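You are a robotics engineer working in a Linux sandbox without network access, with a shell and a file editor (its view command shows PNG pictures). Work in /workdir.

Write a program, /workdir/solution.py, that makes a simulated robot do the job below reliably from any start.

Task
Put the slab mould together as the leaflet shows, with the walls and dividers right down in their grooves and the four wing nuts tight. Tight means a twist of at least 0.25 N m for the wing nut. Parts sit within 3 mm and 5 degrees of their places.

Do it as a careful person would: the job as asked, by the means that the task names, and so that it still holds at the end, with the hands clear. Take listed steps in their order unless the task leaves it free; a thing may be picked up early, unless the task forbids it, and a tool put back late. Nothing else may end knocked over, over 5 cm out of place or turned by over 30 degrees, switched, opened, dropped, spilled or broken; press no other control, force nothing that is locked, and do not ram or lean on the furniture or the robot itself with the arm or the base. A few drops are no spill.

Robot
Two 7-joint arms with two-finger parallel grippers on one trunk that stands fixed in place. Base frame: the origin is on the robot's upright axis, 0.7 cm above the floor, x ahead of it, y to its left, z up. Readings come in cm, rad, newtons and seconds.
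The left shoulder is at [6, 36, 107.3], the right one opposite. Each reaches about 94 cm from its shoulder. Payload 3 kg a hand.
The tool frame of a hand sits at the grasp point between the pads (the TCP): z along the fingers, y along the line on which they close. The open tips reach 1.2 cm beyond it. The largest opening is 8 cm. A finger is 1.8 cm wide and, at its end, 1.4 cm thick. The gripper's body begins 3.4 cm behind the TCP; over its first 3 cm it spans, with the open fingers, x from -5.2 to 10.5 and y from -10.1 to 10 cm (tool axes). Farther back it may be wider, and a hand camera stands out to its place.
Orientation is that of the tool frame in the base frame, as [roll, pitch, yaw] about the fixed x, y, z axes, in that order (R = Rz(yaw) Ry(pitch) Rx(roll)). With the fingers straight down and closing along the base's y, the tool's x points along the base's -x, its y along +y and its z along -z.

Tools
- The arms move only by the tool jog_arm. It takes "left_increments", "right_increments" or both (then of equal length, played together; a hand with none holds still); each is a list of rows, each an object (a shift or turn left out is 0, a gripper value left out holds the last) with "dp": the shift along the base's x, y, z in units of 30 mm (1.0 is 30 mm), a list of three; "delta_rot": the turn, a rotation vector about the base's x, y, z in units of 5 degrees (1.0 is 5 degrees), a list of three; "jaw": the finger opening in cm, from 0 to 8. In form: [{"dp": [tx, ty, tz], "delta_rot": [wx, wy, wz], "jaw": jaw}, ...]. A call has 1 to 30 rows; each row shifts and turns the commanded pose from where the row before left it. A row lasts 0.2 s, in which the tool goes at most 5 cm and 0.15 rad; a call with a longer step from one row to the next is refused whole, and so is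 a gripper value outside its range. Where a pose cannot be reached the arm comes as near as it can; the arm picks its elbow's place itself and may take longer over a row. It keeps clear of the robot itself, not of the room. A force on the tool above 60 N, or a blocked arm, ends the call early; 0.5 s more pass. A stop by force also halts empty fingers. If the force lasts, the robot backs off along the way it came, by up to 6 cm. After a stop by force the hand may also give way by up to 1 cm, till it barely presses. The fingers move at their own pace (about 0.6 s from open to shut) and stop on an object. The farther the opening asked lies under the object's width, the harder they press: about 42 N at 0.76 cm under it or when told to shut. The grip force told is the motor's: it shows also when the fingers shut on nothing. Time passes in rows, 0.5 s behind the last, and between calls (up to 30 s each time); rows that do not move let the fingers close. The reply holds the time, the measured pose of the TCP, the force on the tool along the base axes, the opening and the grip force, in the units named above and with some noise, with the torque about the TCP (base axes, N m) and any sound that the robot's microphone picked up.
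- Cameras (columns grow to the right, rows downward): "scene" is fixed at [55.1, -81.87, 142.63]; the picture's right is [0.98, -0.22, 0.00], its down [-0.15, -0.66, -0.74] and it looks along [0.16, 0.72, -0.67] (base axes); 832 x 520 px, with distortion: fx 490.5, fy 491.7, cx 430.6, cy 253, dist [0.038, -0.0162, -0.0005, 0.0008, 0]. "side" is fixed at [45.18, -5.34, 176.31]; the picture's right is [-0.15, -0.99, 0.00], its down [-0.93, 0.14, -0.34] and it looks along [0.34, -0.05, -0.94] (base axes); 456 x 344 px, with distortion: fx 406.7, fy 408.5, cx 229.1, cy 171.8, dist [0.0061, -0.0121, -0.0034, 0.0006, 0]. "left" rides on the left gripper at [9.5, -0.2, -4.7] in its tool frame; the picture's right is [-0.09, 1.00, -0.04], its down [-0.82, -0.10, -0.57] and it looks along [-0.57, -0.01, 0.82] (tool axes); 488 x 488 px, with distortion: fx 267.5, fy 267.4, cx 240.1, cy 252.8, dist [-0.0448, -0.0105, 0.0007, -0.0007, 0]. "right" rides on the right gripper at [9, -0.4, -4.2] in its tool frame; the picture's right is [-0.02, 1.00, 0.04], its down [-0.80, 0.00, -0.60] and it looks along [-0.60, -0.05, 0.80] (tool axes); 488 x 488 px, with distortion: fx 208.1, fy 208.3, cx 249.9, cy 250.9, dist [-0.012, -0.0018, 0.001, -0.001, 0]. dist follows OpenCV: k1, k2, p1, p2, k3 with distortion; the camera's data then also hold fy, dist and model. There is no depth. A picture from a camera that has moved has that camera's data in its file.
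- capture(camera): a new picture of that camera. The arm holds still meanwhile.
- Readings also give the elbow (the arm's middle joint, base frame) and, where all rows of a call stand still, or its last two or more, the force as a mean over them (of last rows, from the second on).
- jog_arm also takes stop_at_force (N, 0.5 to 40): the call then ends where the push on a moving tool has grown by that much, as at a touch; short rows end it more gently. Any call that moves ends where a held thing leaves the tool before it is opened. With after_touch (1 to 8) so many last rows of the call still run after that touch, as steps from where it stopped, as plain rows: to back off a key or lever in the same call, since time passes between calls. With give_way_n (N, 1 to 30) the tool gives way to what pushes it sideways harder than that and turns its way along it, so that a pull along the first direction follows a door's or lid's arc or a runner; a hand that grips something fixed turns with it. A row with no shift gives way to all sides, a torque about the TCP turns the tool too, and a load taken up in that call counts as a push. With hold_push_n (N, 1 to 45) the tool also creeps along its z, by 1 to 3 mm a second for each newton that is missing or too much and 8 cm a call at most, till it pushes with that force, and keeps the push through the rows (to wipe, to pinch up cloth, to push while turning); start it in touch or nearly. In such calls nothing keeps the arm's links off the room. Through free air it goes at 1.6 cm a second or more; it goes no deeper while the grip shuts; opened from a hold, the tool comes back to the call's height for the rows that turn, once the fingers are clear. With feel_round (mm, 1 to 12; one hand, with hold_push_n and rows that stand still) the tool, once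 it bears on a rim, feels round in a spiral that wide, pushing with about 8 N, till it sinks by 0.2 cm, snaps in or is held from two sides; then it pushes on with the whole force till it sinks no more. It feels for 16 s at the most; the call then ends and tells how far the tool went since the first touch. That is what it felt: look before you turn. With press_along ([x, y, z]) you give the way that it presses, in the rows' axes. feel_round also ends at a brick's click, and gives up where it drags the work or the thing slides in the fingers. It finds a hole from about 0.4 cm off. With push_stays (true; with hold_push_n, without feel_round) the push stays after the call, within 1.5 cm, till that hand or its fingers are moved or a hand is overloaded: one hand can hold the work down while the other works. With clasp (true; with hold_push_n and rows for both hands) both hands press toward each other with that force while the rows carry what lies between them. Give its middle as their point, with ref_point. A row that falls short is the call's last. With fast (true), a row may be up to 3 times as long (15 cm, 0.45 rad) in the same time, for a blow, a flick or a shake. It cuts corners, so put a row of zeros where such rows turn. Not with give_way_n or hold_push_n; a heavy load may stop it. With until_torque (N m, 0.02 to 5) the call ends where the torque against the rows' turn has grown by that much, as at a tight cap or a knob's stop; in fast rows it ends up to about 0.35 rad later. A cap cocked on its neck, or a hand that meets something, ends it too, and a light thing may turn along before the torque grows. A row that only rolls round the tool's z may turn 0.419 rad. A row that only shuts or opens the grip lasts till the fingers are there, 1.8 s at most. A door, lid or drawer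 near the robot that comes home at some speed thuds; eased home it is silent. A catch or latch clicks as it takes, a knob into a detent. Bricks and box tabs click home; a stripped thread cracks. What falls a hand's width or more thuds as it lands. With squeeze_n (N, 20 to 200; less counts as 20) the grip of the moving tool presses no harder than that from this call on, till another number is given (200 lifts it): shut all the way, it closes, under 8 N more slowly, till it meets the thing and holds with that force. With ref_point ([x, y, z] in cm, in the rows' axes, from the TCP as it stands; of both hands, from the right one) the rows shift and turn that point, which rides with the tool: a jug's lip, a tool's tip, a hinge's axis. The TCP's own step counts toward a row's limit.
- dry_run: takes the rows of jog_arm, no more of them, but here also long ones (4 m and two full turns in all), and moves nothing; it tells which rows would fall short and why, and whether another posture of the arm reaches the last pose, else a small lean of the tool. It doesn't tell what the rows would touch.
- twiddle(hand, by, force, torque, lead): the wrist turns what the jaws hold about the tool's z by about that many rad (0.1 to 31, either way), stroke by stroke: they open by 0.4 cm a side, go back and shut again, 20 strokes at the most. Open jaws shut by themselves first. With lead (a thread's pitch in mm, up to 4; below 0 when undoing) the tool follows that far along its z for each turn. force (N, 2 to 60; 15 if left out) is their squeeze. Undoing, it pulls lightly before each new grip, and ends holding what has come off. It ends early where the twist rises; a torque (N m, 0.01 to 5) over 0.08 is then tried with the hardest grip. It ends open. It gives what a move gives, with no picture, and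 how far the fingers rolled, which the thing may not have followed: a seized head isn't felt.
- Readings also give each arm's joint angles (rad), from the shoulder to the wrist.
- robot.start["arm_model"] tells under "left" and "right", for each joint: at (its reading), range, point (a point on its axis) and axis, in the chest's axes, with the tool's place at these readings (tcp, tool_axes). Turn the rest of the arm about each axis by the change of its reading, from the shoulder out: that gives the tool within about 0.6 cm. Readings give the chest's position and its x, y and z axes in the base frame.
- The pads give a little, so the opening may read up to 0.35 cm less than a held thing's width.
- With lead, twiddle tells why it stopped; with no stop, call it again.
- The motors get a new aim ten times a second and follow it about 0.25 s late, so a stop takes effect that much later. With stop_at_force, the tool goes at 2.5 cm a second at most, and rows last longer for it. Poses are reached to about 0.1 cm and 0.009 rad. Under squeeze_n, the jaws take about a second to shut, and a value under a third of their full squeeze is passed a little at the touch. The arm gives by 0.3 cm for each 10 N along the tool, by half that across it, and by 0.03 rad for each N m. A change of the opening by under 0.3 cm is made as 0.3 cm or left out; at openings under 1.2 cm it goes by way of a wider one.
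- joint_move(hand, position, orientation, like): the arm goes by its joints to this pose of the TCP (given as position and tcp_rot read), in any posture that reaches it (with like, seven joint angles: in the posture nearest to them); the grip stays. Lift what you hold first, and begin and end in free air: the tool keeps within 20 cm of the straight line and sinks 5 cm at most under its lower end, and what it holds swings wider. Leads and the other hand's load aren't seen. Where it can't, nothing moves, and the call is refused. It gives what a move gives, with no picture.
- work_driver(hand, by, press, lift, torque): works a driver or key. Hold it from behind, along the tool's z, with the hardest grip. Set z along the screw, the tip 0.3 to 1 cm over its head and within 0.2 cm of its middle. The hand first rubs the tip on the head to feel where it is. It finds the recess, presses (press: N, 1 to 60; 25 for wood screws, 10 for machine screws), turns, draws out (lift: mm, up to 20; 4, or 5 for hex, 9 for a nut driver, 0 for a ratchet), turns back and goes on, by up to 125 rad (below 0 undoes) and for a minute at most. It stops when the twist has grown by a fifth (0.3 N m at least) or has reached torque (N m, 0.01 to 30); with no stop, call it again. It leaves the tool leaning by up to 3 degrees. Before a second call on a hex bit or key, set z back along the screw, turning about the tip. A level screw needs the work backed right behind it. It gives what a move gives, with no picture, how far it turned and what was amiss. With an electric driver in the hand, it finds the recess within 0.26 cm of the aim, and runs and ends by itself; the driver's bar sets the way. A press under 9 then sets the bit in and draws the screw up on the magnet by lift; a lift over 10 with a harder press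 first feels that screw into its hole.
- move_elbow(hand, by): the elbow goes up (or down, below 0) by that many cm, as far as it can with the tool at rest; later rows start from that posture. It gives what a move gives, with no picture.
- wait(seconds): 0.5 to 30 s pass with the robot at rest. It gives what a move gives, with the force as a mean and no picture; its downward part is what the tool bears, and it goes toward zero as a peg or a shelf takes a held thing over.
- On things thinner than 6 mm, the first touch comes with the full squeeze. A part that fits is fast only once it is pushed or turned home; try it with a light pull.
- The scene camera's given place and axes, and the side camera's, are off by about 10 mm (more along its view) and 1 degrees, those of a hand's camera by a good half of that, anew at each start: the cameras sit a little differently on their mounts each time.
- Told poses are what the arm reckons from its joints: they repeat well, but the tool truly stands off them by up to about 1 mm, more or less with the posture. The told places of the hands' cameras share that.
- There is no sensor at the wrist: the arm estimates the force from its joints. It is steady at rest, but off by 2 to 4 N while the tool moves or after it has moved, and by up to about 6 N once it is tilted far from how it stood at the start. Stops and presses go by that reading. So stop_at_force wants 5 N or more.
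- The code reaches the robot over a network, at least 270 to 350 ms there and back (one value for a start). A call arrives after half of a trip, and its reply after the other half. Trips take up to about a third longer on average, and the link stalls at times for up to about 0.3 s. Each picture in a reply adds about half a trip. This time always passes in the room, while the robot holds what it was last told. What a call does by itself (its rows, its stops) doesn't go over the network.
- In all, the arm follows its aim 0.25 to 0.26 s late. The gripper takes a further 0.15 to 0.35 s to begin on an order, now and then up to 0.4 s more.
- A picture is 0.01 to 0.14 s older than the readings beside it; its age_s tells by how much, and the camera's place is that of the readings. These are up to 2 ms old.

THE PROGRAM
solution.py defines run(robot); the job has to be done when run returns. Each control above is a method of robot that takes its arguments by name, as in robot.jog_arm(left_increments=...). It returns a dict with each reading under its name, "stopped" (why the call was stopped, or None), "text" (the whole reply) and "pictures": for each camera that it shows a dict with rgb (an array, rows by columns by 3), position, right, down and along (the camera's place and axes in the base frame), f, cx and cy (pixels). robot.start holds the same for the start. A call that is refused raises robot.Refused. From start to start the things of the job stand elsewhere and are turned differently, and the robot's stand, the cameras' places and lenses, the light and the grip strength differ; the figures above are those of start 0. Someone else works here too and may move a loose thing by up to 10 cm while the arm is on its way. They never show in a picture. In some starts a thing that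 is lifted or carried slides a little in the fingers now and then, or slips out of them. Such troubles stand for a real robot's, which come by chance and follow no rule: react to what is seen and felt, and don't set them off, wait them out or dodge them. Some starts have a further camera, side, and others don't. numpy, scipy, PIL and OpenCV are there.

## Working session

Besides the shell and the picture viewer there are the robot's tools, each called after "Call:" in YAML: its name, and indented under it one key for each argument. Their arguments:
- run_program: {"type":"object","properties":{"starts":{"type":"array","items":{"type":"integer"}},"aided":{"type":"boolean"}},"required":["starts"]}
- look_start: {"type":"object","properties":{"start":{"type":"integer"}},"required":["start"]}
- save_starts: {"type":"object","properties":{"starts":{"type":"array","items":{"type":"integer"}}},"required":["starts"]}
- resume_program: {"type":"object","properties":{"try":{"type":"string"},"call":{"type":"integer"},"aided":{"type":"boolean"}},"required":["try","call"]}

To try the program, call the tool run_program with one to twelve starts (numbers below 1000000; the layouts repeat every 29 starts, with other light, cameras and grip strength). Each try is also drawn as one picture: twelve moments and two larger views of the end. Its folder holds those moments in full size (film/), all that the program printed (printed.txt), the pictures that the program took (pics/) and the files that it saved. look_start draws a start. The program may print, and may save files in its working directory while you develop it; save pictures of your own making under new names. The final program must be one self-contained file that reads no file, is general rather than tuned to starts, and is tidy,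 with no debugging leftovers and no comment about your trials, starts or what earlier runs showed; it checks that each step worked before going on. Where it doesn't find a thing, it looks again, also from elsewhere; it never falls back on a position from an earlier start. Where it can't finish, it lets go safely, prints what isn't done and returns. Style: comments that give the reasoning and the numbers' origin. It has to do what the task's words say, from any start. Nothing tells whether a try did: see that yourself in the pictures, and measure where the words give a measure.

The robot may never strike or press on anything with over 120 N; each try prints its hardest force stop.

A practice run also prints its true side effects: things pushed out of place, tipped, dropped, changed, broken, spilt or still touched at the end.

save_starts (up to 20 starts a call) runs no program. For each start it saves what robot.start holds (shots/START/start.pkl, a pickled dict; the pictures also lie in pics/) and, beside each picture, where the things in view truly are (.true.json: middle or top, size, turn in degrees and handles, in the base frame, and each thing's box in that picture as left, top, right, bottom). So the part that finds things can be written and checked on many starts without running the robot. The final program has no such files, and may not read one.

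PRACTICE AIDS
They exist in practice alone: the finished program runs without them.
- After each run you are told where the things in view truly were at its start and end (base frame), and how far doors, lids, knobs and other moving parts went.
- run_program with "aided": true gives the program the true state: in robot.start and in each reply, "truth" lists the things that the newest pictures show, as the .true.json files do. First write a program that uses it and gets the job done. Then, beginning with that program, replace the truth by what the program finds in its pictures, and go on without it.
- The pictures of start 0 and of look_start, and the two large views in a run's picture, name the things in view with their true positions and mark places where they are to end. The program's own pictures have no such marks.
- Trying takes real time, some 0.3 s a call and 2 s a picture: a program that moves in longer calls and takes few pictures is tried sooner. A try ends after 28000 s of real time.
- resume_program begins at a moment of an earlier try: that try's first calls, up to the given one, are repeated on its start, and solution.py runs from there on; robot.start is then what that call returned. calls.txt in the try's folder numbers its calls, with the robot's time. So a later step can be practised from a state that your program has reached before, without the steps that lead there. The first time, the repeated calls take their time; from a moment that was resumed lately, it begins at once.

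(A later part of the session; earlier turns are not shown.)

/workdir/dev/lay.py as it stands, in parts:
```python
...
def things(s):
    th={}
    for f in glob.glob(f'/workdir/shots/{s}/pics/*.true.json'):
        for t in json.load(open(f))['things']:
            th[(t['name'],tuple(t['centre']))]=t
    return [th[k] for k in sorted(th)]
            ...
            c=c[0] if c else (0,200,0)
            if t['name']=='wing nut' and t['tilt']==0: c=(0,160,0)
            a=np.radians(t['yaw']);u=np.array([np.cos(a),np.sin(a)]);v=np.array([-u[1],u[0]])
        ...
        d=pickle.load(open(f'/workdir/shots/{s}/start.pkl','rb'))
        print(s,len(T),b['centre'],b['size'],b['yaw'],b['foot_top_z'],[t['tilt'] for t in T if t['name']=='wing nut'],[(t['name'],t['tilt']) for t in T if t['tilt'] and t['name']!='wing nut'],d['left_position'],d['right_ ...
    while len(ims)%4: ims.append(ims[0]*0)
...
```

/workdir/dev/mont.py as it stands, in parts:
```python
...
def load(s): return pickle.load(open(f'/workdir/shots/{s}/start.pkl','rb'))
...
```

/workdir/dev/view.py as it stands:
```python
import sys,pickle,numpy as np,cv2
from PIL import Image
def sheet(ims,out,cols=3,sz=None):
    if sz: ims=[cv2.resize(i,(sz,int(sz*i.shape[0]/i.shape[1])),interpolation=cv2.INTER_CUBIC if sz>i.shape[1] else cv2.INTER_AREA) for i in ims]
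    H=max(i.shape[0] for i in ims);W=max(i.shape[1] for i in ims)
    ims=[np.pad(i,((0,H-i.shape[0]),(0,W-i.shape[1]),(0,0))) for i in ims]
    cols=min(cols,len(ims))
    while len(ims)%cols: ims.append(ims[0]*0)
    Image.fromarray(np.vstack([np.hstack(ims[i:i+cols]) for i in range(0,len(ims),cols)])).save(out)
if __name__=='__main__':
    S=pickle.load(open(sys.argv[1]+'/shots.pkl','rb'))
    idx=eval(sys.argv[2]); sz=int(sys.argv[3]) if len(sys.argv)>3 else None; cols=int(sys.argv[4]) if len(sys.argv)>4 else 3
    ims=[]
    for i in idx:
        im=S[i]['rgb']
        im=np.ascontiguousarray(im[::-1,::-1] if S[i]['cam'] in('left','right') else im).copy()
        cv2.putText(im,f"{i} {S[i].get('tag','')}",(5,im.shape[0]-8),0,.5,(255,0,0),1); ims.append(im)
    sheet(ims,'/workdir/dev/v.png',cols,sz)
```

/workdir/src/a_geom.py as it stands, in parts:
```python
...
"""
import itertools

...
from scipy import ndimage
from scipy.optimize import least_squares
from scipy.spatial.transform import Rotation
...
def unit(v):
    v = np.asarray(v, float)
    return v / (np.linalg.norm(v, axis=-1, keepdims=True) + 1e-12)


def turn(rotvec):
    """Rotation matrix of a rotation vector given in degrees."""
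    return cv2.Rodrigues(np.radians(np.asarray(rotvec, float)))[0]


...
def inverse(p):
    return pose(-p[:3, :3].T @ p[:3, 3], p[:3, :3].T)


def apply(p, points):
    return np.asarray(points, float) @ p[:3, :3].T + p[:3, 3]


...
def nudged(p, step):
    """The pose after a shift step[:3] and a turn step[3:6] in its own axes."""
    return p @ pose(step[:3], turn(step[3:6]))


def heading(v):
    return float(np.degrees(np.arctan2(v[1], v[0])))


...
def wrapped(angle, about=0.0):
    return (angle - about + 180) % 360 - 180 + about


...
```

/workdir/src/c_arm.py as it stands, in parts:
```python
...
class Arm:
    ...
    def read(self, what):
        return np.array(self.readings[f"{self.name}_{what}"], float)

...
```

View /workdir/dev/v.png

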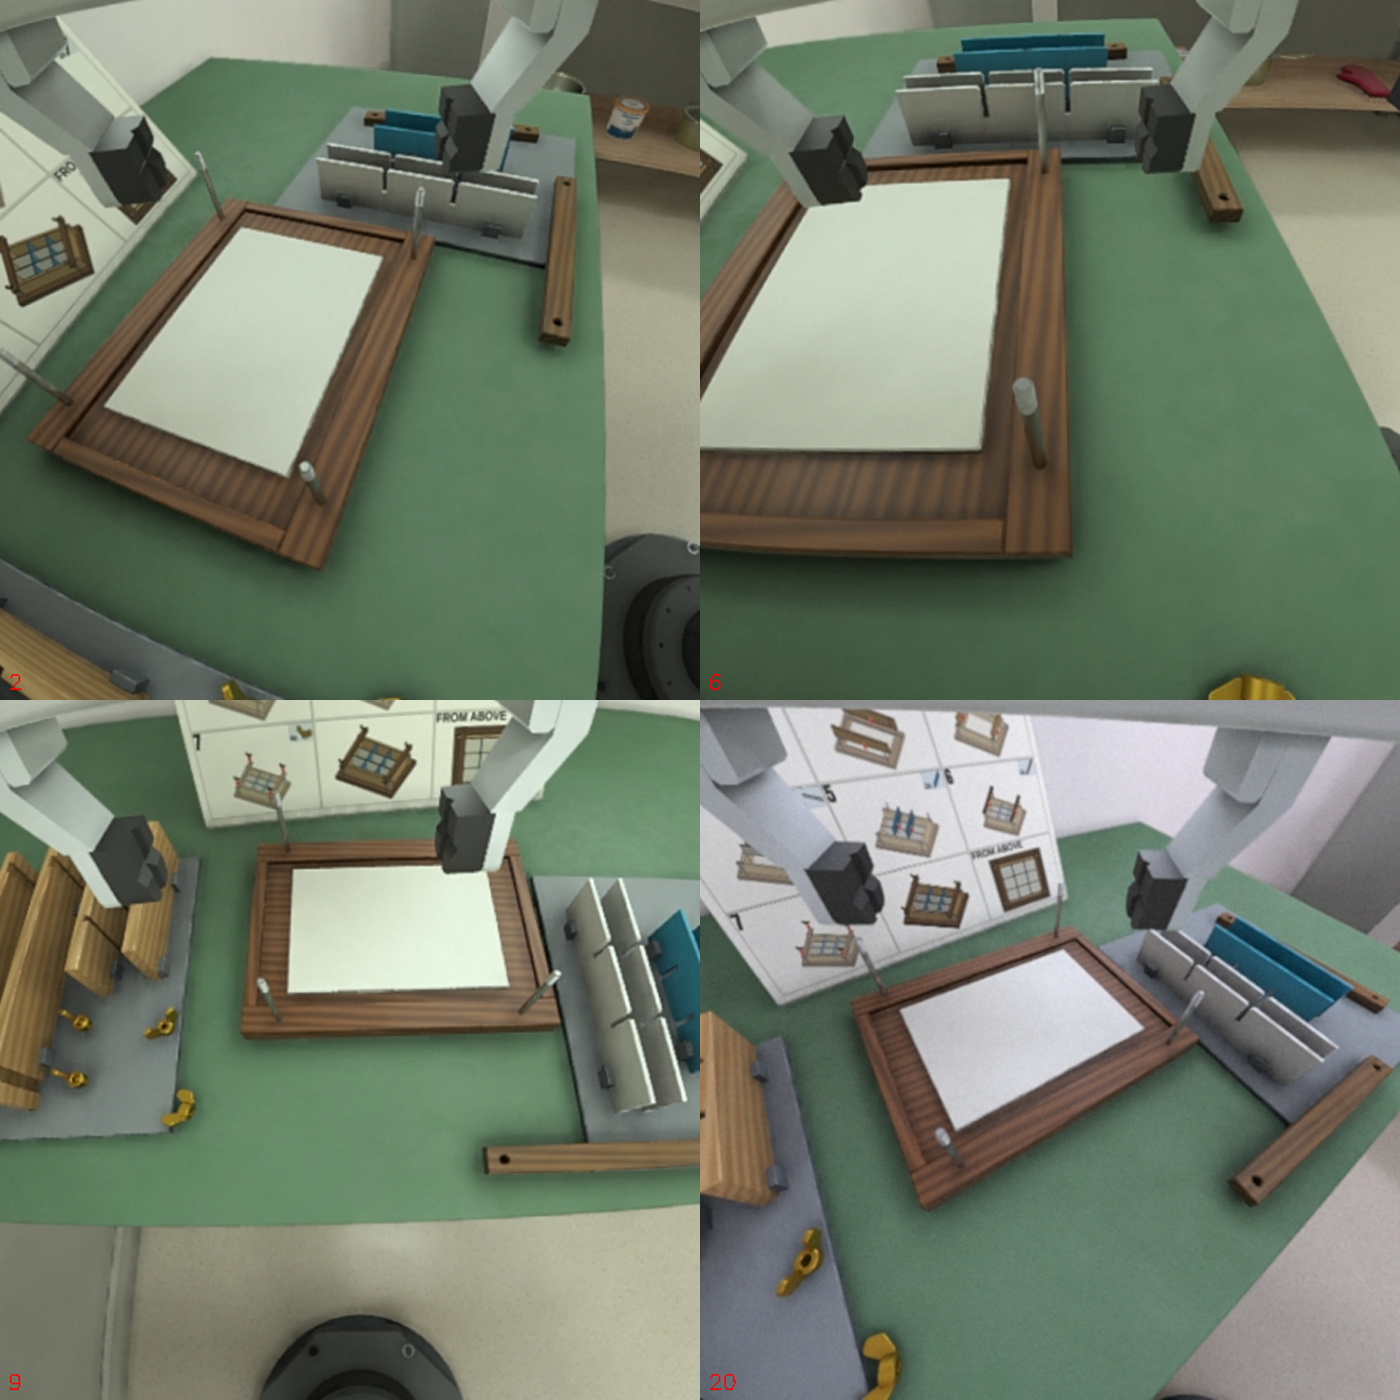

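```bash
cd /workdir && sed -i 's/^from scipy.optimize import least_squares$/from scipy.spatial import ConvexHull/' src/a_geom.py && cat > src/b1_shapes.py <<'E'


# --------------------------------------------------------------------------
# Shapes of the kit and of the gripper
# --------------------------------------------------------------------------

class Shape:
    """A union of convex solids, with sample points along its outer edges."""

    def __init__(self, solids, scale=1.0, spacing=0.5):
        self.solids = [np.array(corners, float) for corners in solids]
        hulls = [np.unique(ConvexHull(corners).equations.round(6), axis=0) for corners in self.solids]
        self.planes = np.concatenate(hulls)
        self.firsts = np.cumsum([0] + [len(planes) for planes in hulls[:-1]])
        points, normals = [], []
        for corners, planes in zip(self.solids, hulls):
            touching = abs(corners @ planes[:, :3].T + planes[:, 3]) < 1e-3
            for pair in itertools.combinations(range(len(planes)), 2):
                ends = corners[touching[:, pair].all(1)]
                if len(ends) == 2:
                    count = int(np.linalg.norm(ends[1] - ends[0]) / spacing) + 1
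                    points += list(ends[0] + np.outer((np.arange(count) + 0.5) / count, ends[1] - ends[0]))
                    normals += [planes[pair, :3]] * count
        points, normals = np.array(points), np.array(normals)
        # Where another solid continues one of the two faces there is no edge.
        free = np.all([self.outside(points + np.array(mix) @ normals) > 0
                       for mix in ((0.02, 0.02), (0.02, -0.01), (-0.01, 0.02))], axis=0)
        self.points, self.normals = points[free], normals[free]
        self.tangents = unit(np.cross(self.normals[:, 0], self.normals[:, 1]))
        self.sharp = (self.normals[:, 0] * self.normals[:, 1]).sum(1) < 0.3
        self.scale = 1.0
        self.resize(scale)

    def resize(self, factor):
        self.scale *= factor
        self.points = self.points * factor
        self.planes[:, 3] *= factor
        self.solids = [corners * factor for corners in self.solids]
        self.corners = np.concatenate(self.solids)
        self.size = np.ptp(self.corners, axis=0)

    def outside(self, points):
        """How far points lie outside (a lower bound; below 0 inside)."""
        heights = points @ self.planes[:, :3].T + self.planes[:, 3]
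        return np.maximum.reduceat(heights, self.firsts, axis=1).min(1)

    def hides(self, eye, points, margin):
        """Which lines of sight from the eye to the points pass through the shape."""
        room = margin - (self.planes[:, :3] @ eye + self.planes[:, 3])
        rate = (points - eye) @ self.planes[:, :3].T + 1e-12
        crossing = room / rate
        enters = np.maximum.reduceat(np.where(rate < 0, crossing, 0).clip(0, None), self.firsts, axis=1)
        leaves = np.minimum.reduceat(np.where(rate > 0, crossing, 1).clip(None, 1), self.firsts, axis=1)
        return (enters < leaves).any(1)


class Body:
    """A shape of some kind at a pose."""

    def __init__(self, kind, shape, at):
        self.kind, self.shape, self.pose = kind, shape, at

    def at(self, other_pose):
        return Body(self.kind, self.shape, other_pose)

    @property
    def centre(self):
        return self.pose[:3, 3]

    @property
    def points(self):
        return apply(self.pose, self.shape.points)

    @property
    def corners(self):
        return apply(self.pose, self.shape.corners)

    def outside(self, points):
        return self.shape.outside(apply(inverse(self.pose), points))

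    def hides(self, eye, points, margin):
        back = inverse(self.pose)
        return self.shape.hides(apply(back, eye), apply(back, points), margin)

    def gap(self, others, enough=1.0):
        """The smallest distance to other bodies, counted up to `enough`."""
        least = enough
        for other in others:
            for a, b in ((self, other), (other, self)):
                points = apply(inverse(a.pose) @ b.pose, b.shape.points)
                near = ((points > a.shape.corners.min(0) - enough) & (points < a.shape.corners.max(0) + enough)).all(1)
                if near.any():
                    least = min(least, a.shape.outside(points[near]).min())
        return least


def box(*spans):
    """Corners of a box; each span is (low, high), or a length about zero."""
    return list(itertools.product(*[s if np.ndim(s) else (-s / 2, s / 2) for s in spans]))


def rod(x, y, diameter, heights, sides=12):
    return [(x + diameter / 2 * np.cos(a), y + diameter / 2 * np.sin(a), z)
            for a in np.arange(sides) * 2 * np.pi / sides for z in heights]


def combed(size, at, width, y=None, z=None):
    """The three blocks that two cuts of this width at x = -at and +at leave."""
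    spans = ((-size[0] / 2, -at - width / 2), 2 * at - width, (at + width / 2, size[0] / 2))
    return [box(span, y or size[1], z or size[2]) for span in spans]


# The kit's proportions, for a base 29.6 long. Kits differ in size by some
# percent, all parts alike, so the scale is measured on the base. The base's
# origin is the middle of its white floor, a part's origin is its own middle.
SIZES = {"base": (29.6, 23.2, 2.25), "long wall": (26.9, 1.2, 5.6), "short wall": (16.2, 1.2, 5.6),
         "white divider": (22.2, 0.4, 4.9), "blue divider": (15.16, 0.4, 4.9),
         "clamp bar": (23.4, 2.2, 1.3), "wing nut": (3.6, 1.5, 2.1)}
FLOOR = (21.06, 15.07)
GROOVE_DEPTH = 0.55
STUDS = [(x, y) for x in (-11.25, 11.25) for y in (-10.25, 10.25)]
STUD_TOP = 7.25
WING = ((0.55, -0.85), (1.8, -0.15), (1.8, 0.65), (1.45, 1.05), (1.0, 1.05), (0.55, -0.15))
SOLIDS = {
    "floor": [box(*FLOOR, (-GROOVE_DEPTH, 0))],
    "base": [box(29.6, 23.2, (-2.25, -GROOVE_DEPTH)), box(*FLOOR, (-GROOVE_DEPTH, 0))]
    + [box(29.6, (8.9 * s, 11.6 * s), (-GROOVE_DEPTH, 0)) for s in (-1, 1)]
    + [box((13.5 * s, 14.8 * s), 17.8, (-GROOVE_DEPTH, 0)) for s in (-1, 1)]
    + [rod(x, y, 0.6, (0, STUD_TOP), 8) for x, y in STUDS],
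    # A wall's grooves are on its +y face.
    "long wall": [box(26.9, (-0.6, 0.1), 5.6)] + combed(SIZES["long wall"], 11.25, 1.35, y=(0.1, 0.6)),
    "short wall": [box(16.2, (-0.6, 0.1), 5.6)] + combed(SIZES["short wall"], 2.617, 0.52, y=(0.1, 0.6)),
    # White dividers are slotted from above, blue ones from below.
    "white divider": [box(22.2, 0.4, (-2.45, 0))] + combed(SIZES["white divider"], 3.617, 0.5, z=(0, 2.45)),
    "blue divider": [box(15.16, 0.4, (0, 2.45))] + combed(SIZES["blue divider"], 2.617, 0.5, z=(-2.45, 0)),
    "clamp bar": [box(*SIZES["clamp bar"])],
    "wing nut": [rod(0, 0, 1.5, (-1.05, -0.15))]
    + [[(s * x, y, z) for x, z in WING for y in (-0.2, 0.2)] for s in (-1, 1)],
}


@functools.lru_cache(maxsize=None)
def finger_shape(opening):
    """Both fingers in the tool frame: pads 1.8 x 1.4, thickening toward the body."""
    inner = opening / 2
    return Shape([[(x, s * (inner + y), z) for x in (-wide, wide) for y, z in outline] for s in (-1, 1)
                  for wide, outline in ((0.9, ((0, 1.2), (1.4, 1.2), (1.45, -0.6), (0, -0.6))),
                                        (1.05, ((0, -0.6), (1.5, -0.6), (2.6, -2.3), (2.6, -3.4), (0, -3.4))))],
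                 spacing=0.3)


PALM = Shape([box(4.2, 20.4, (-10, -3.4)), box((-5.2, -2), 3.2, (-8.4, -4.4))])
WRIST = Shape([box((2, 11), 3.2, (-9, -4.6)), rod(0, 0, 11, (-28, -10), 8)], spacing=1.0)


def gripper(tool, opening):
    """Fingers, palm, and the wrist with its camera, as bodies."""
    return [Body("hand", shape, tool) for shape in (finger_shape(round(opening, 1)), PALM, WRIST)]
E
sed -i 's/^import itertools$/import functools\nimport itertools/' src/a_geom.py
cat > src/b2_view.py <<'E'


# --------------------------------------------------------------------------
# Pictures, and fitting shapes to their edges
# --------------------------------------------------------------------------

class View:
    """One picture of a hand camera, with the camera's pose and the hands in it."""

    def __init__(self, picture, arm, hands):
        self.arm, self.hands = arm, hands
        # Blur mixes light linearly, so edges are only unbiased with the gamma undone.
        self.light = (picture["rgb"].astype(np.float32) / 255) ** 2.2
        u, _, vt = np.linalg.svd(np.column_stack([picture["right"], picture["down"], picture["along"]]))
        self.told = pose(picture["position"], u @ vt)
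        self.trim = np.zeros(6)   # the arm's own error in this posture
        self.focal = np.array([picture["f"], picture.get("fy", picture["f"])])
        self.middle = np.array([picture["cx"], picture["cy"]])
        self.distortion = picture.get("dist", np.zeros(5))

    @property
    def pose(self):
        return nudged(self.told, self.arm.mount + self.trim)

    def project(self, points):
        local = apply(inverse(self.pose), points)
        x, y = (np.clip(local[..., k] / np.maximum(local[..., 2], 1e-3), -1.5, 1.5) for k in (0, 1))
        k1, k2, p1, p2, k3 = self.distortion
        r = np.minimum(x * x + y * y, 2.5)
        radial = 1 + r * (k1 + r * (k2 + r * k3))
        pixels = np.stack([x * radial + 2 * p1 * x * y + p2 * (r + 2 * x * x),
                           y * radial + 2 * p2 * x * y + p1 * (r + 2 * y * y)], -1) * self.focal + self.middle
        return np.where((r < 2.2)[..., None], pixels, -1000.0)

    def framed(self, pixels):
        return ((pixels > 3) & (pixels < np.array(self.light.shape[1::-1]) - 4)).all(-1)

    def sees(self, points, bodies=(), margin=0.1):
        """Which points are in the picture, and behind neither a hand nor a body."""
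        eye = self.pose[:3, 3]
        seen = self.framed(self.project(points))
        for body in self.hands + list(bodies):
            if seen.any():
                seen[seen] = ~body.hides(eye, points[seen], 0.25 if body.kind == "hand" else margin)
        return seen

    def edges(self, body, others):
        """The body's visible edge points: their pixels, the edge's normal in the
        picture, and the pixels along that normal per cm that the point moves."""
        shape, eye = body.shape, self.pose[:3, 3]
        facing = np.einsum("nkc,nc->nk", shape.normals, apply(inverse(body.pose), eye) - shape.points) > 0
        shown = np.flatnonzero(facing.any(1) & (shape.sharp | ~facing.all(1)))
        lifted = apply(body.pose, shape.points[shown] + 0.02 * shape.normals[shown].sum(1))
        shown = shown[self.sees(lifted, [b for b in others if b is not body]) & ~body.hides(eye, lifted, 0)]
        points = apply(body.pose, shape.points[shown])
        pixels = self.project(points)
        slopes = (self.project(points[:, None] + 0.01 * np.eye(3)) - pixels[:, None]) / 0.01
        along = np.einsum("nc,ncp->np", shape.tangents[shown] @ body.pose[:3, :3].T, slopes)
        across = unit(along[:, ::-1] * (1, -1))
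        # An edge that points at the camera has no length in the picture.
        keep = np.linalg.norm(along, axis=1) > 0.25 * np.linalg.norm(slopes, axis=(1, 2))
        return points[keep], pixels[keep], across[keep], np.einsum("ncp,np->nc", slopes, across)[keep]

    def contrast(self, pixels, across, reach):
        """Relative change of colour per pixel, in half-pixel steps across each edge."""
        steps = np.arange(-2 * reach - 2, 2 * reach + 3) / 2
        line = pixels[:, None] + steps[:, None] * across[:, None]
        colours = sum(sample(self.light, line + k * across[:, None, ::-1] * (1, -1)) for k in (-1, 0, 1)) / 3
        level = ndimage.uniform_filter1d(colours.mean(2), 25, axis=1, mode="reflect") + 0.02
        change = ndimage.gaussian_filter1d(colours, 1.2, axis=1, order=1, mode="nearest")
        # Wood grain and shadows change brightness only, so a change of hue counts double.
        brightening = unit(colours) * (change * unit(colours)).sum(2, keepdims=True)
        return (np.linalg.norm(2 * change - brightening, axis=2) / level)[:, 2:-2]

    def offsets(self, pixels, across, reach):
        """Pixels from each predicted edge to the likeliest real one, and a weight."""
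        contrast = self.contrast(pixels, across, reach)
        before, here, after = contrast[:, :-2], contrast[:, 1:-1], contrast[:, 2:]
        steps = np.arange(1 - 2 * reach, 2 * reach) / 2
        merit = np.where((here >= before) & (here > after), here * np.exp(-(steps / reach) ** 2), 0)
        best = (np.arange(len(pixels)), merit.argmax(1))
        peak = (before - after)[best] / np.minimum((before - 2 * here + after)[best], -1e-6) / 4
        return steps[best[1]] + peak.clip(-0.25, 0.25), edginess(merit[best])


def sample(image, pixels):
    pixels = pixels.astype(np.float32)
    return cv2.remap(image, pixels[..., 0], pixels[..., 1], cv2.INTER_LINEAR, borderMode=cv2.BORDER_REPLICATE)


def edginess(contrast):
    """0 for grain and noise (under about 0.1 a pixel), toward 1 for a clear edge."""
    return contrast ** 2 / (contrast ** 2 + 0.2 ** 2)


def leverage(frame, points, gradients):
    """Pixels that edge points move per cm and per degree of a frame's own motion."""
    pulls = gradients @ frame[:3, :3]
    return np.hstack([pulls, np.radians(np.cross(apply(inverse(frame), points), pulls))])


def hunt(body, views, others, spread):
    """Coarse search: try random steps of the given spread, keep what lies best on edges."""
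    spread, random = np.array(spread, float), np.random.default_rng(0)
    for share in (1.0, 0.3):
        levers, profiles, reach = [], [], 40
        for view in views:
            points, pixels, across, gradients = view.edges(body, others)
            if len(points):
                levers.append(leverage(body.pose, points, gradients))
                profiles.append(edginess(view.contrast(pixels, across, reach)))
        if not levers:
            return
        levers, profiles = np.concatenate(levers), np.concatenate(profiles)
        steps = np.zeros((1, 6))
        for width, blur in ((1.0, 3.0), (0.4, 2.0), (0.15, 1.0), (0.06, 0.5)):
            smooth = ndimage.gaussian_filter1d(profiles, blur, axis=1)
            smooth[:, [0, -1]] = 0
            # Changing only some axes at a time keeps what is already right.
            jumps = random.normal(size=(1200, 6)) * spread * share * width * (random.random((1200, 6)) < 0.6)
            steps = np.vstack([steps, steps[random.integers(len(steps), size=1200)] + jumps])
            columns = np.rint(2 * (steps @ levers.T + reach)).astype(int).clip(0, 4 * reach)
            merit = smooth[np.arange(len(levers)), columns].mean(1)
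            steps = steps[np.argsort(-merit)[:20]]
        body.pose = nudged(body.pose, steps[0])


def refine(spreads, views, others, mount=None, trim=None, reaches=(4, 3, 2, 2)):
    """Least-squares fit of edges. `spreads` gives each free body the doubt about its
    pose (6 numbers, a 7th for its scale); `mount` and `trim` free the cameras too."""
    spreads = dict(spreads)
    bodies = list(spreads)
    if mount is not None:
        spreads.update({view.arm: mount for view in views})
    if trim is not None:
        spreads.update({view: trim for view in views})
    ends = np.cumsum([len(spread) for spread in spreads.values()])
    columns = {key: slice(end - len(spreads[key]), end) for key, end in zip(spreads, ends)}
    doubt = np.concatenate(list(spreads.values()))
    moved = np.zeros(len(doubt))
    for reach in reaches:
        blocks = []
        for view, body in itertools.product(views, bodies):
            points, pixels, across, gradients = view.edges(body, list(others) + bodies)
            if len(points):
                rows = np.zeros((len(points), len(doubt)))
                growth = ((points - body.centre) * gradients).sum(1)
                rows[:, columns[body]] = np.c_[leverage(body.pose, points, gradients), growth][:, :len(spreads[body])]
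                for key in (view, view.arm):
                    if key in columns:
                        rows[:, columns[key]] = -leverage(view.pose, points, gradients)
                blocks.append((rows * doubt, *view.offsets(pixels, across, reach)))
        if not blocks:
            return
        rows, offsets, strength = map(np.concatenate, zip(*blocks))
        step = np.zeros(len(doubt))
        for _ in range(6):
            # Neighbouring points share their errors, so each counts as good to 1 px only.
            weight = strength / (1 + ((offsets - rows @ step) / (reach / 5)) ** 2)
            step = np.linalg.solve((rows.T * weight) @ rows + np.eye(len(doubt)), (rows.T * weight) @ offsets - moved)
        moved += step
        for key, span in columns.items():
            change = (step * doubt)[span]
            if isinstance(key, Body):
                key.pose = nudged(key.pose, change)
                if len(change) > 6:
                    key.shape.resize(1 + change[6])
            elif isinstance(key, View):
                key.trim += change
            else:
                key.mount += change


def edge_share(body, views, others):
    """The share of the body's visible edges that the pictures confirm."""
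    found = []
    for view in views:
        _, pixels, across, _ = view.edges(body, others)
        if len(pixels):
            offsets, strength = view.offsets(pixels, across, 3)
            found += list((abs(offsets) < 1.0) & (strength > 0.2))
    return sum(found) / (len(found) + 5)
E
cat > dev/off.py <<'E'
"""offline helpers: load recorded shots into the program's own classes"""
import sys,glob,pickle,time,os
sys.path.insert(0,'/workdir/dev')
from view import sheet
from lay import things
for f in sorted(glob.glob('/workdir/src/*.py')): exec(compile(open(f).read(),f,'exec'))
np.set_printoptions(suppress=True,precision=3,linewidth=200)
class FArm:
    def __init__(s,name): s.name=name; s.mount=np.zeros(6); s.gains=np.ones(3); s.side=1 if name=='left' else -1
def load_views(path):
    S=pickle.load(open(path+'/shots.pkl','rb'))
    if isinstance(S,tuple): S=S[0]
    arms={n:FArm(n) for n in ('left','right')}; V=[]
    for p in S:
        if p['cam'] not in arms: V.append(None); continue
        if 'png' in p: p['rgb']=cv2.imdecode(p['png'],1)
        hands=gripper(pose(p['tcp'],p['R']),p.get('jaw',8))[:2]
        if 'other' in p: hands+=gripper(*p['other'])
        v=View(p,arms[p['cam']],hands); v.tag=p.get('tag',''); v.pic=p; V.append(v)
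    return V,arms
KIND={'slab':'base','long m':'long wall','short m':'short wall','long w':'white divider','short b':'blue divider','clamp':'clamp bar','wing':'wing nut'}
def kind_of(t): return next((v for k,v in KIND.items() if t['name'].startswith(k)),None)
def overlay(v,bodies,others=None,k=2,crop=None,meas=True):
    im=cv2.resize((v.light**(1/2.2)*255).astype('uint8'),None,fx=k,fy=k,interpolation=cv2.INTER_CUBIC)
    for b in bodies:
        P,u,n,g=v.edges(b,others if others is not None else bodies)
        if not len(P): continue
        d,w=v.offsets(u,n,3)
        for q,dd,ww in zip(u,d,w):
            x,y=np.rint((q+.5)*k-.5).astype(int); im[y:y+1+(k>2),x:x+1+(k>2)]=(0,255,0) if abs(dd)<1 and ww>.2 else (255,0,0)
    if crop:
        c=((v.project(crop[0])+.5)*k).astype(int).clip(crop[1]*k,im.shape[0]-crop[1]*k); im=im[c[1]-crop[1]*k:c[1]+crop[1]*k,c[0]-crop[1]*k:c[0]+crop[1]*k]
    return np.ascontiguousarray(im[::-1,::-1])
E
cat > /tmp/t.py <<'E'
exec(open('/workdir/dev/off.py').read())
out={}
for s in (0,1,3,4,6,7,10,12,13,14,16,25):
    V,arms=load_views(f'runs/010_start{s}')
    B=[t for t in things(s) if kind_of(t)=='base'][0]
    T=pose([*B['centre'][:2],B['foot_top_z'][0]+2.2],turn(B['yaw']*Z))
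    for h in arms:
      for mode in (0,1):
        vs=[v for v in V if v.arm.name==h]
        arms[h].mount[:]=0
        for v in vs: v.trim[:]=0
        t=time.time()
        b=Body('base',Shape(SOLIDS['floor'],1),T)
        top=b.shape.points[:,2]>-.01
        for a in('points','normals','tangents','sharp'): setattr(b.shape,a,getattr(b.shape,a)[top])
        refine({b:(1,1,1,0,0,3,.05)},vs,[],mount=(.4,)*6,reaches=(12,8,5))
        b.shape.sharp[:]=False
        if mode: b=Body('base',Shape(SOLIDS['base'],b.shape.scale),b.pose)
        refine({b:(1,1,1,0,0,3,.05)},vs,[],mount=(.4,)*6,trim=(.02,.02,.02,.05,.05,.05),reaches=(3,2,2,2))
        print(s,h[0],mode,b.centre-[*B['centre'][:2],B['foot_top_z'][0]],'yaw %.2f'%wrapped(heading(b.pose[:3,0])-B['yaw']),'s %.4f %.4f'%(b.shape.scale,B['size'][0]/29.6),arms[h].mount,'%.2f'%edge_share(b,vs,[]),np.std([v.trim for v in vs],0).round(2),'%.1fs'%(time.time()-t))
        if not mode: out[s,h]=(arms[h].mount.copy(),b.pose,b.shape.scale)
    if s==3: sheet([overlay(v,[b]) for v in vs[3:7]],'dev/v.png',2)
pickle.dump(out,open('/tmp/cal.pkl','wb'))
E
python3 /tmp/t.py
```

```text
0 l 0 [ 0.008 -0.025  2.309] yaw 0.51 s 0.9846 0.9797 [-0.542 -0.252 -0.795 -0.303 -0.492  0.137] 0.99 [0.   0.   0.   0.01 0.01 0.  ] 0.1s
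0 l 1 [-0.009 -0.035  2.241] yaw 0.46 s 0.9790 0.9797 [-0.511 -0.296 -0.673 -0.32  -0.537  0.189] 0.76 [0.   0.01 0.   0.01 0.01 0.01] 0.3s
0 r 0 [ 0.023 -0.066  2.266] yaw 0.47 s 0.9841 0.9797 [-0.183  0.273  0.169  0.096 -0.115  0.006] 0.99 [0.   0.   0.   0.01 0.01 0.  ] 0.1s
0 r 1 [ 0.021 -0.083  2.258] yaw 0.45 s 0.9809 0.9797 [-0.17   0.29   0.174  0.127 -0.133  0.049] 0.82 [0.   0.   0.   0.01 0.01 0.01] 0.4s
1 l 0 [0.105 0.022 2.126] yaw -0.09 s 0.9405 0.9392 [-0.392  0.134 -0.057  0.319 -0.316 -0.139] 0.99 [0.   0.   0.   0.02 0.01 0.  ] 0.1s
1 l 1 [ 0.01  -0.098  1.915] yaw -0.07 s 0.9423 0.9392 [-0.544  0.192  0.075  0.538 -0.197 -0.099] 0.80 [0.   0.01 0.02 0.05 0.03 0.02] 0.3s
1 r 0 [-0.006  0.006  2.237] yaw 0.08 s 0.9401 0.9392 [-0.257  0.806  0.744  0.136 -0.364  0.401] 0.99 [0.   0.   0.   0.02 0.01 0.  ] 0.1s
1 r 1 [-0.024 -0.032  2.181] yaw 0.12 s 0.9393 0.9392 [-0.271  0.818  0.783  0.177 -0.336  0.392] 0.84 [0.   0.   0.01 0.02 0.02 0.01] 0.3s
3 l 0 [-0.132 -0.004  2.258] yaw 0.39 s 0.9854 0.9831 [-0.438  0.462  0.076 -0.476  0.296 -0.206] 0.99 [0.   0.01 0.   0.02 0.01 0.  ] 0.1s
3 l 1 [-0.089 -0.001  2.193] yaw 0.32 s 0.9803 0.9831 [-0.372  0.383  0.179 -0.54   0.207 -0.174] 0.82 [0.01 0.01 0.01 0.03 0.02 0.01] 0.3s
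3 r 0 [-0.082 -0.078  2.221] yaw 0.16 s 0.9846 0.9831 [-0.045  0.38   1.548  0.108  0.435  0.031] 0.99 [0.   0.01 0.01 0.02 0.02 0.01] 0.1s
3 r 1 [-0.073 -0.11   2.212] yaw 0.19 s 0.9812 0.9831 [-0.072  0.398  1.563  0.141  0.477  0.027] 0.84 [0.01 0.01 0.01 0.03 0.02 0.03] 0.3s
4 l 0 [ 1.105 -0.141  0.097] yaw 2.71 s 1.0400 0.9527 [-0.512 -0.671  0.699 -0.247  0.637 -2.9  ] 0.66 [0.01 0.01 0.01 0.03 0.03 0.01] 0.1s
4 l 1 [ 0.968 -0.211  0.451] yaw 2.48 s 1.0463 0.9527 [-0.525 -0.643  0.288 -0.404  0.607 -2.698] 0.34 [0.01 0.01 0.01 0.04 0.03 0.02] 2.3s
4 r 0 [0.106 0.01  2.186] yaw -0.01 s 0.9537 0.9527 [ 0.226  0.39   1.384 -0.101  0.064  0.552] 0.99 [0.   0.   0.   0.01 0.01 0.  ] 0.2s
4 r 1 [ 0.07  -0.002  2.131] yaw 0.02 s 0.9538 0.9527 [0.248 0.45  1.399 0.021 0.058 0.524] 0.85 [0.01 0.01 0.01 0.02 0.02 0.01] 0.3s
6 l 0 [ 0.028 -0.142  2.292] yaw 0.20 s 0.9655 0.9628 [ 0.18   0.171 -0.39  -0.115 -0.288  0.219] 0.99 [0.   0.   0.   0.01 0.   0.  ] 0.1s
6 l 1 [ 0.026 -0.14   2.311] yaw 0.22 s 0.9608 0.9628 [ 0.205  0.23  -0.336 -0.054 -0.316  0.254] 0.82 [0.   0.01 0.01 0.02 0.01 0.02] 0.3s
6 r 0 [-0.011 -0.052  2.15 ] yaw 0.19 s 0.9635 0.9628 [ 0.19   0.076 -0.407 -0.267  0.163 -0.014] 0.99 [0.   0.   0.   0.01 0.01 0.01] 0.1s
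6 r 1 [ 0.014 -0.073  2.11 ] yaw 0.19 s 0.9613 0.9628 [ 0.139  0.089 -0.381 -0.221  0.221  0.027] 0.85 [0.   0.   0.   0.02 0.01 0.01] 0.3s
7 l 0 [0.094 0.064 2.323] yaw 0.25 s 1.0325 1.0304 [-0.317  0.177 -0.735  0.297 -0.279  0.208] 0.99 [0.   0.   0.   0.01 0.01 0.  ] 0.1s
7 l 1 [0.069 0.028 2.282] yaw 0.22 s 1.0311 1.0304 [-0.298  0.224 -0.711  0.398 -0.322  0.239] 0.80 [0.   0.   0.01 0.02 0.01 0.02] 0.3s
7 r 0 [ 0.    -0.091  2.288] yaw 0.16 s 1.0353 1.0304 [ 0.265  0.293 -0.241 -0.389 -0.082  1.018] 0.99 [0.   0.   0.   0.01 0.01 0.01] 0.1s
7 r 1 [-0.012 -0.103  2.28 ] yaw 0.13 s 1.0324 1.0304 [ 0.24   0.357 -0.219 -0.291 -0.043  1.063] 0.83 [0.   0.   0.01 0.01 0.02 0.01] 0.3s
10 l 0 [ 0.058 -0.136  2.384] yaw 0.15 s 0.9968 0.9932 [ 0.033  0.253 -0.606  0.132  0.169  0.275] 1.00 [0.01 0.01 0.   0.02 0.02 0.01] 0.1s
10 l 1 [ 0.059 -0.139  2.358] yaw 0.16 s 0.9937 0.9932 [ 0.083  0.286 -0.555  0.194  0.094  0.296] 0.83 [0.01 0.01 0.01 0.03 0.03 0.02] 0.4s
10 r 0 [0.054 0.032 2.263] yaw 0.22 s 0.9934 0.9932 [-0.387 -0.001 -0.846 -0.088 -0.035 -0.426] 0.99 [0.   0.   0.   0.01 0.   0.  ] 0.1s
10 r 1 [0.062 0.009 2.202] yaw 0.18 s 0.9928 0.9932 [-0.396  0.002 -0.837 -0.066 -0.022 -0.397] 0.79 [0.   0.   0.   0.01 0.01 0.01] 0.3s
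12 l 0 [-0.043 -0.003  2.126] yaw -0.35 s 0.9282 0.9257 [-0.687  0.163  0.118 -0.399  0.067  0.16 ] 0.99 [0.   0.   0.   0.01 0.01 0.  ] 0.1s
12 l 1 [-0.035 -0.01   2.092] yaw -0.35 s 0.9267 0.9257 [-0.683  0.127  0.143 -0.438  0.073  0.191] 0.82 [0.   0.   0.01 0.01 0.01 0.01] 0.3s
12 r 0 [ 0.103 -0.037  2.08 ] yaw -0.41 s 0.9303 0.9257 [ 0.083 -0.03  -0.039 -0.044 -0.141  0.221] 0.99 [0.   0.   0.   0.01 0.01 0.  ] 0.1s
12 r 1 [ 0.075 -0.043  2.07 ] yaw -0.37 s 0.9293 0.9257 [ 0.063  0.071 -0.034  0.114 -0.092  0.221] 0.82 [0.01 0.01 0.01 0.03 0.02 0.01] 0.3s
13 l 0 [ 0.067 -0.058  2.11 ] yaw -0.07 s 0.9472 0.9459 [-0.616 -0.299 -0.226 -0.476  0.512  0.069] 0.99 [0.   0.   0.   0.01 0.01 0.  ] 0.1s
13 l 1 [ 0.054 -0.068  2.069] yaw -0.08 s 0.9446 0.9459 [-0.614 -0.298 -0.183 -0.452  0.497  0.092] 0.81 [0.01 0.01 0.01 0.01 0.02 0.01] 0.4s
13 r 0 [ 0.084 -0.06   2.137] yaw -0.03 s 0.9455 0.9459 [-0.191  0.236  0.184 -0.184  0.32   0.05 ] 0.99 [0.   0.   0.   0.01 0.01 0.  ] 0.1s
13 r 1 [ 0.056 -0.06   2.075] yaw 0.03 s 0.9457 0.9459 [-0.168  0.233  0.184 -0.161  0.307 -0.003] 0.81 [0.   0.01 0.01 0.02 0.01 0.01] 0.3s
14 l 0 [-0.101 -0.05   2.143] yaw 0.26 s 0.9717 0.9696 [ 0.368  0.252 -0.098  0.301  0.172  0.291] 0.99 [0.   0.   0.   0.01 0.01 0.01] 0.1s
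14 l 1 [-0.096 -0.057  2.201] yaw 0.24 s 0.9677 0.9696 [ 0.403  0.324 -0.088  0.348  0.12   0.337] 0.83 [0.01 0.01 0.01 0.02 0.01 0.01] 0.4s
14 r 0 [0.011 0.028 2.171] yaw 0.27 s 0.9709 0.9696 [ 0.285  0.458  1.116  0.601 -0.017 -0.517] 0.99 [0.   0.   0.   0.01 0.01 0.  ] 0.1s
14 r 1 [0.005 0.004 2.118] yaw 0.28 s 0.9688 0.9696 [ 0.275  0.483  1.156  0.671  0.    -0.517] 0.84 [0.   0.01 0.01 0.02 0.01 0.01] 0.3s
16 l 0 [0.04  0.123 2.128] yaw -0.07 s 0.9660 0.9628 [ 0.177  0.38   0.637  0.232  0.568 -0.341] 0.99 [0.   0.   0.   0.01 0.01 0.  ] 0.1s
16 l 1 [0.001 0.088 2.141] yaw -0.05 s 0.9633 0.9628 [ 0.142  0.421  0.624  0.294  0.592 -0.295] 0.79 [0.   0.01 0.01 0.02 0.01 0.01] 0.3s
16 r 0 [-0.001 -0.002  2.22 ] yaw -0.19 s 0.9656 0.9628 [0.053 0.322 0.044 0.171 0.458 0.983] 0.99 [0.   0.   0.   0.   0.01 0.  ] 0.1s
16 r 1 [-0.011 -0.005  2.201] yaw -0.20 s 0.9631 0.9628 [0.054 0.383 0.035 0.289 0.458 0.992] 0.86 [0.   0.   0.01 0.01 0.01 0.01] 0.4s
25 l 0 [-0.008 -0.049  2.344] yaw -0.47 s 1.0150 1.0135 [-0.258 -0.064 -0.962  0.498  0.512  0.403] 0.99 [0.   0.01 0.   0.02 0.01 0.01] 0.1s
25 l 1 [-0.012 -0.043  2.283] yaw -0.44 s 1.0104 1.0135 [-0.215 -0.124 -0.873  0.452  0.474  0.394] 0.83 [0.   0.01 0.01 0.03 0.02 0.02] 0.3s
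25 r 0 [ 0.047 -0.06   2.419] yaw -0.30 s 1.0129 1.0135 [ 0.294  0.359 -0.168 -0.164  0.195 -0.337] 0.99 [0.   0.   0.   0.02 0.01 0.01] 0.1s
25 r 1 [ 0.004 -0.027  2.296] yaw -0.31 s 1.0135 1.0135 [ 0.384  0.393 -0.128 -0.067  0.088 -0.349] 0.86 [0.01 0.01 0.02 0.04 0.04 0.01] 0.3s
```

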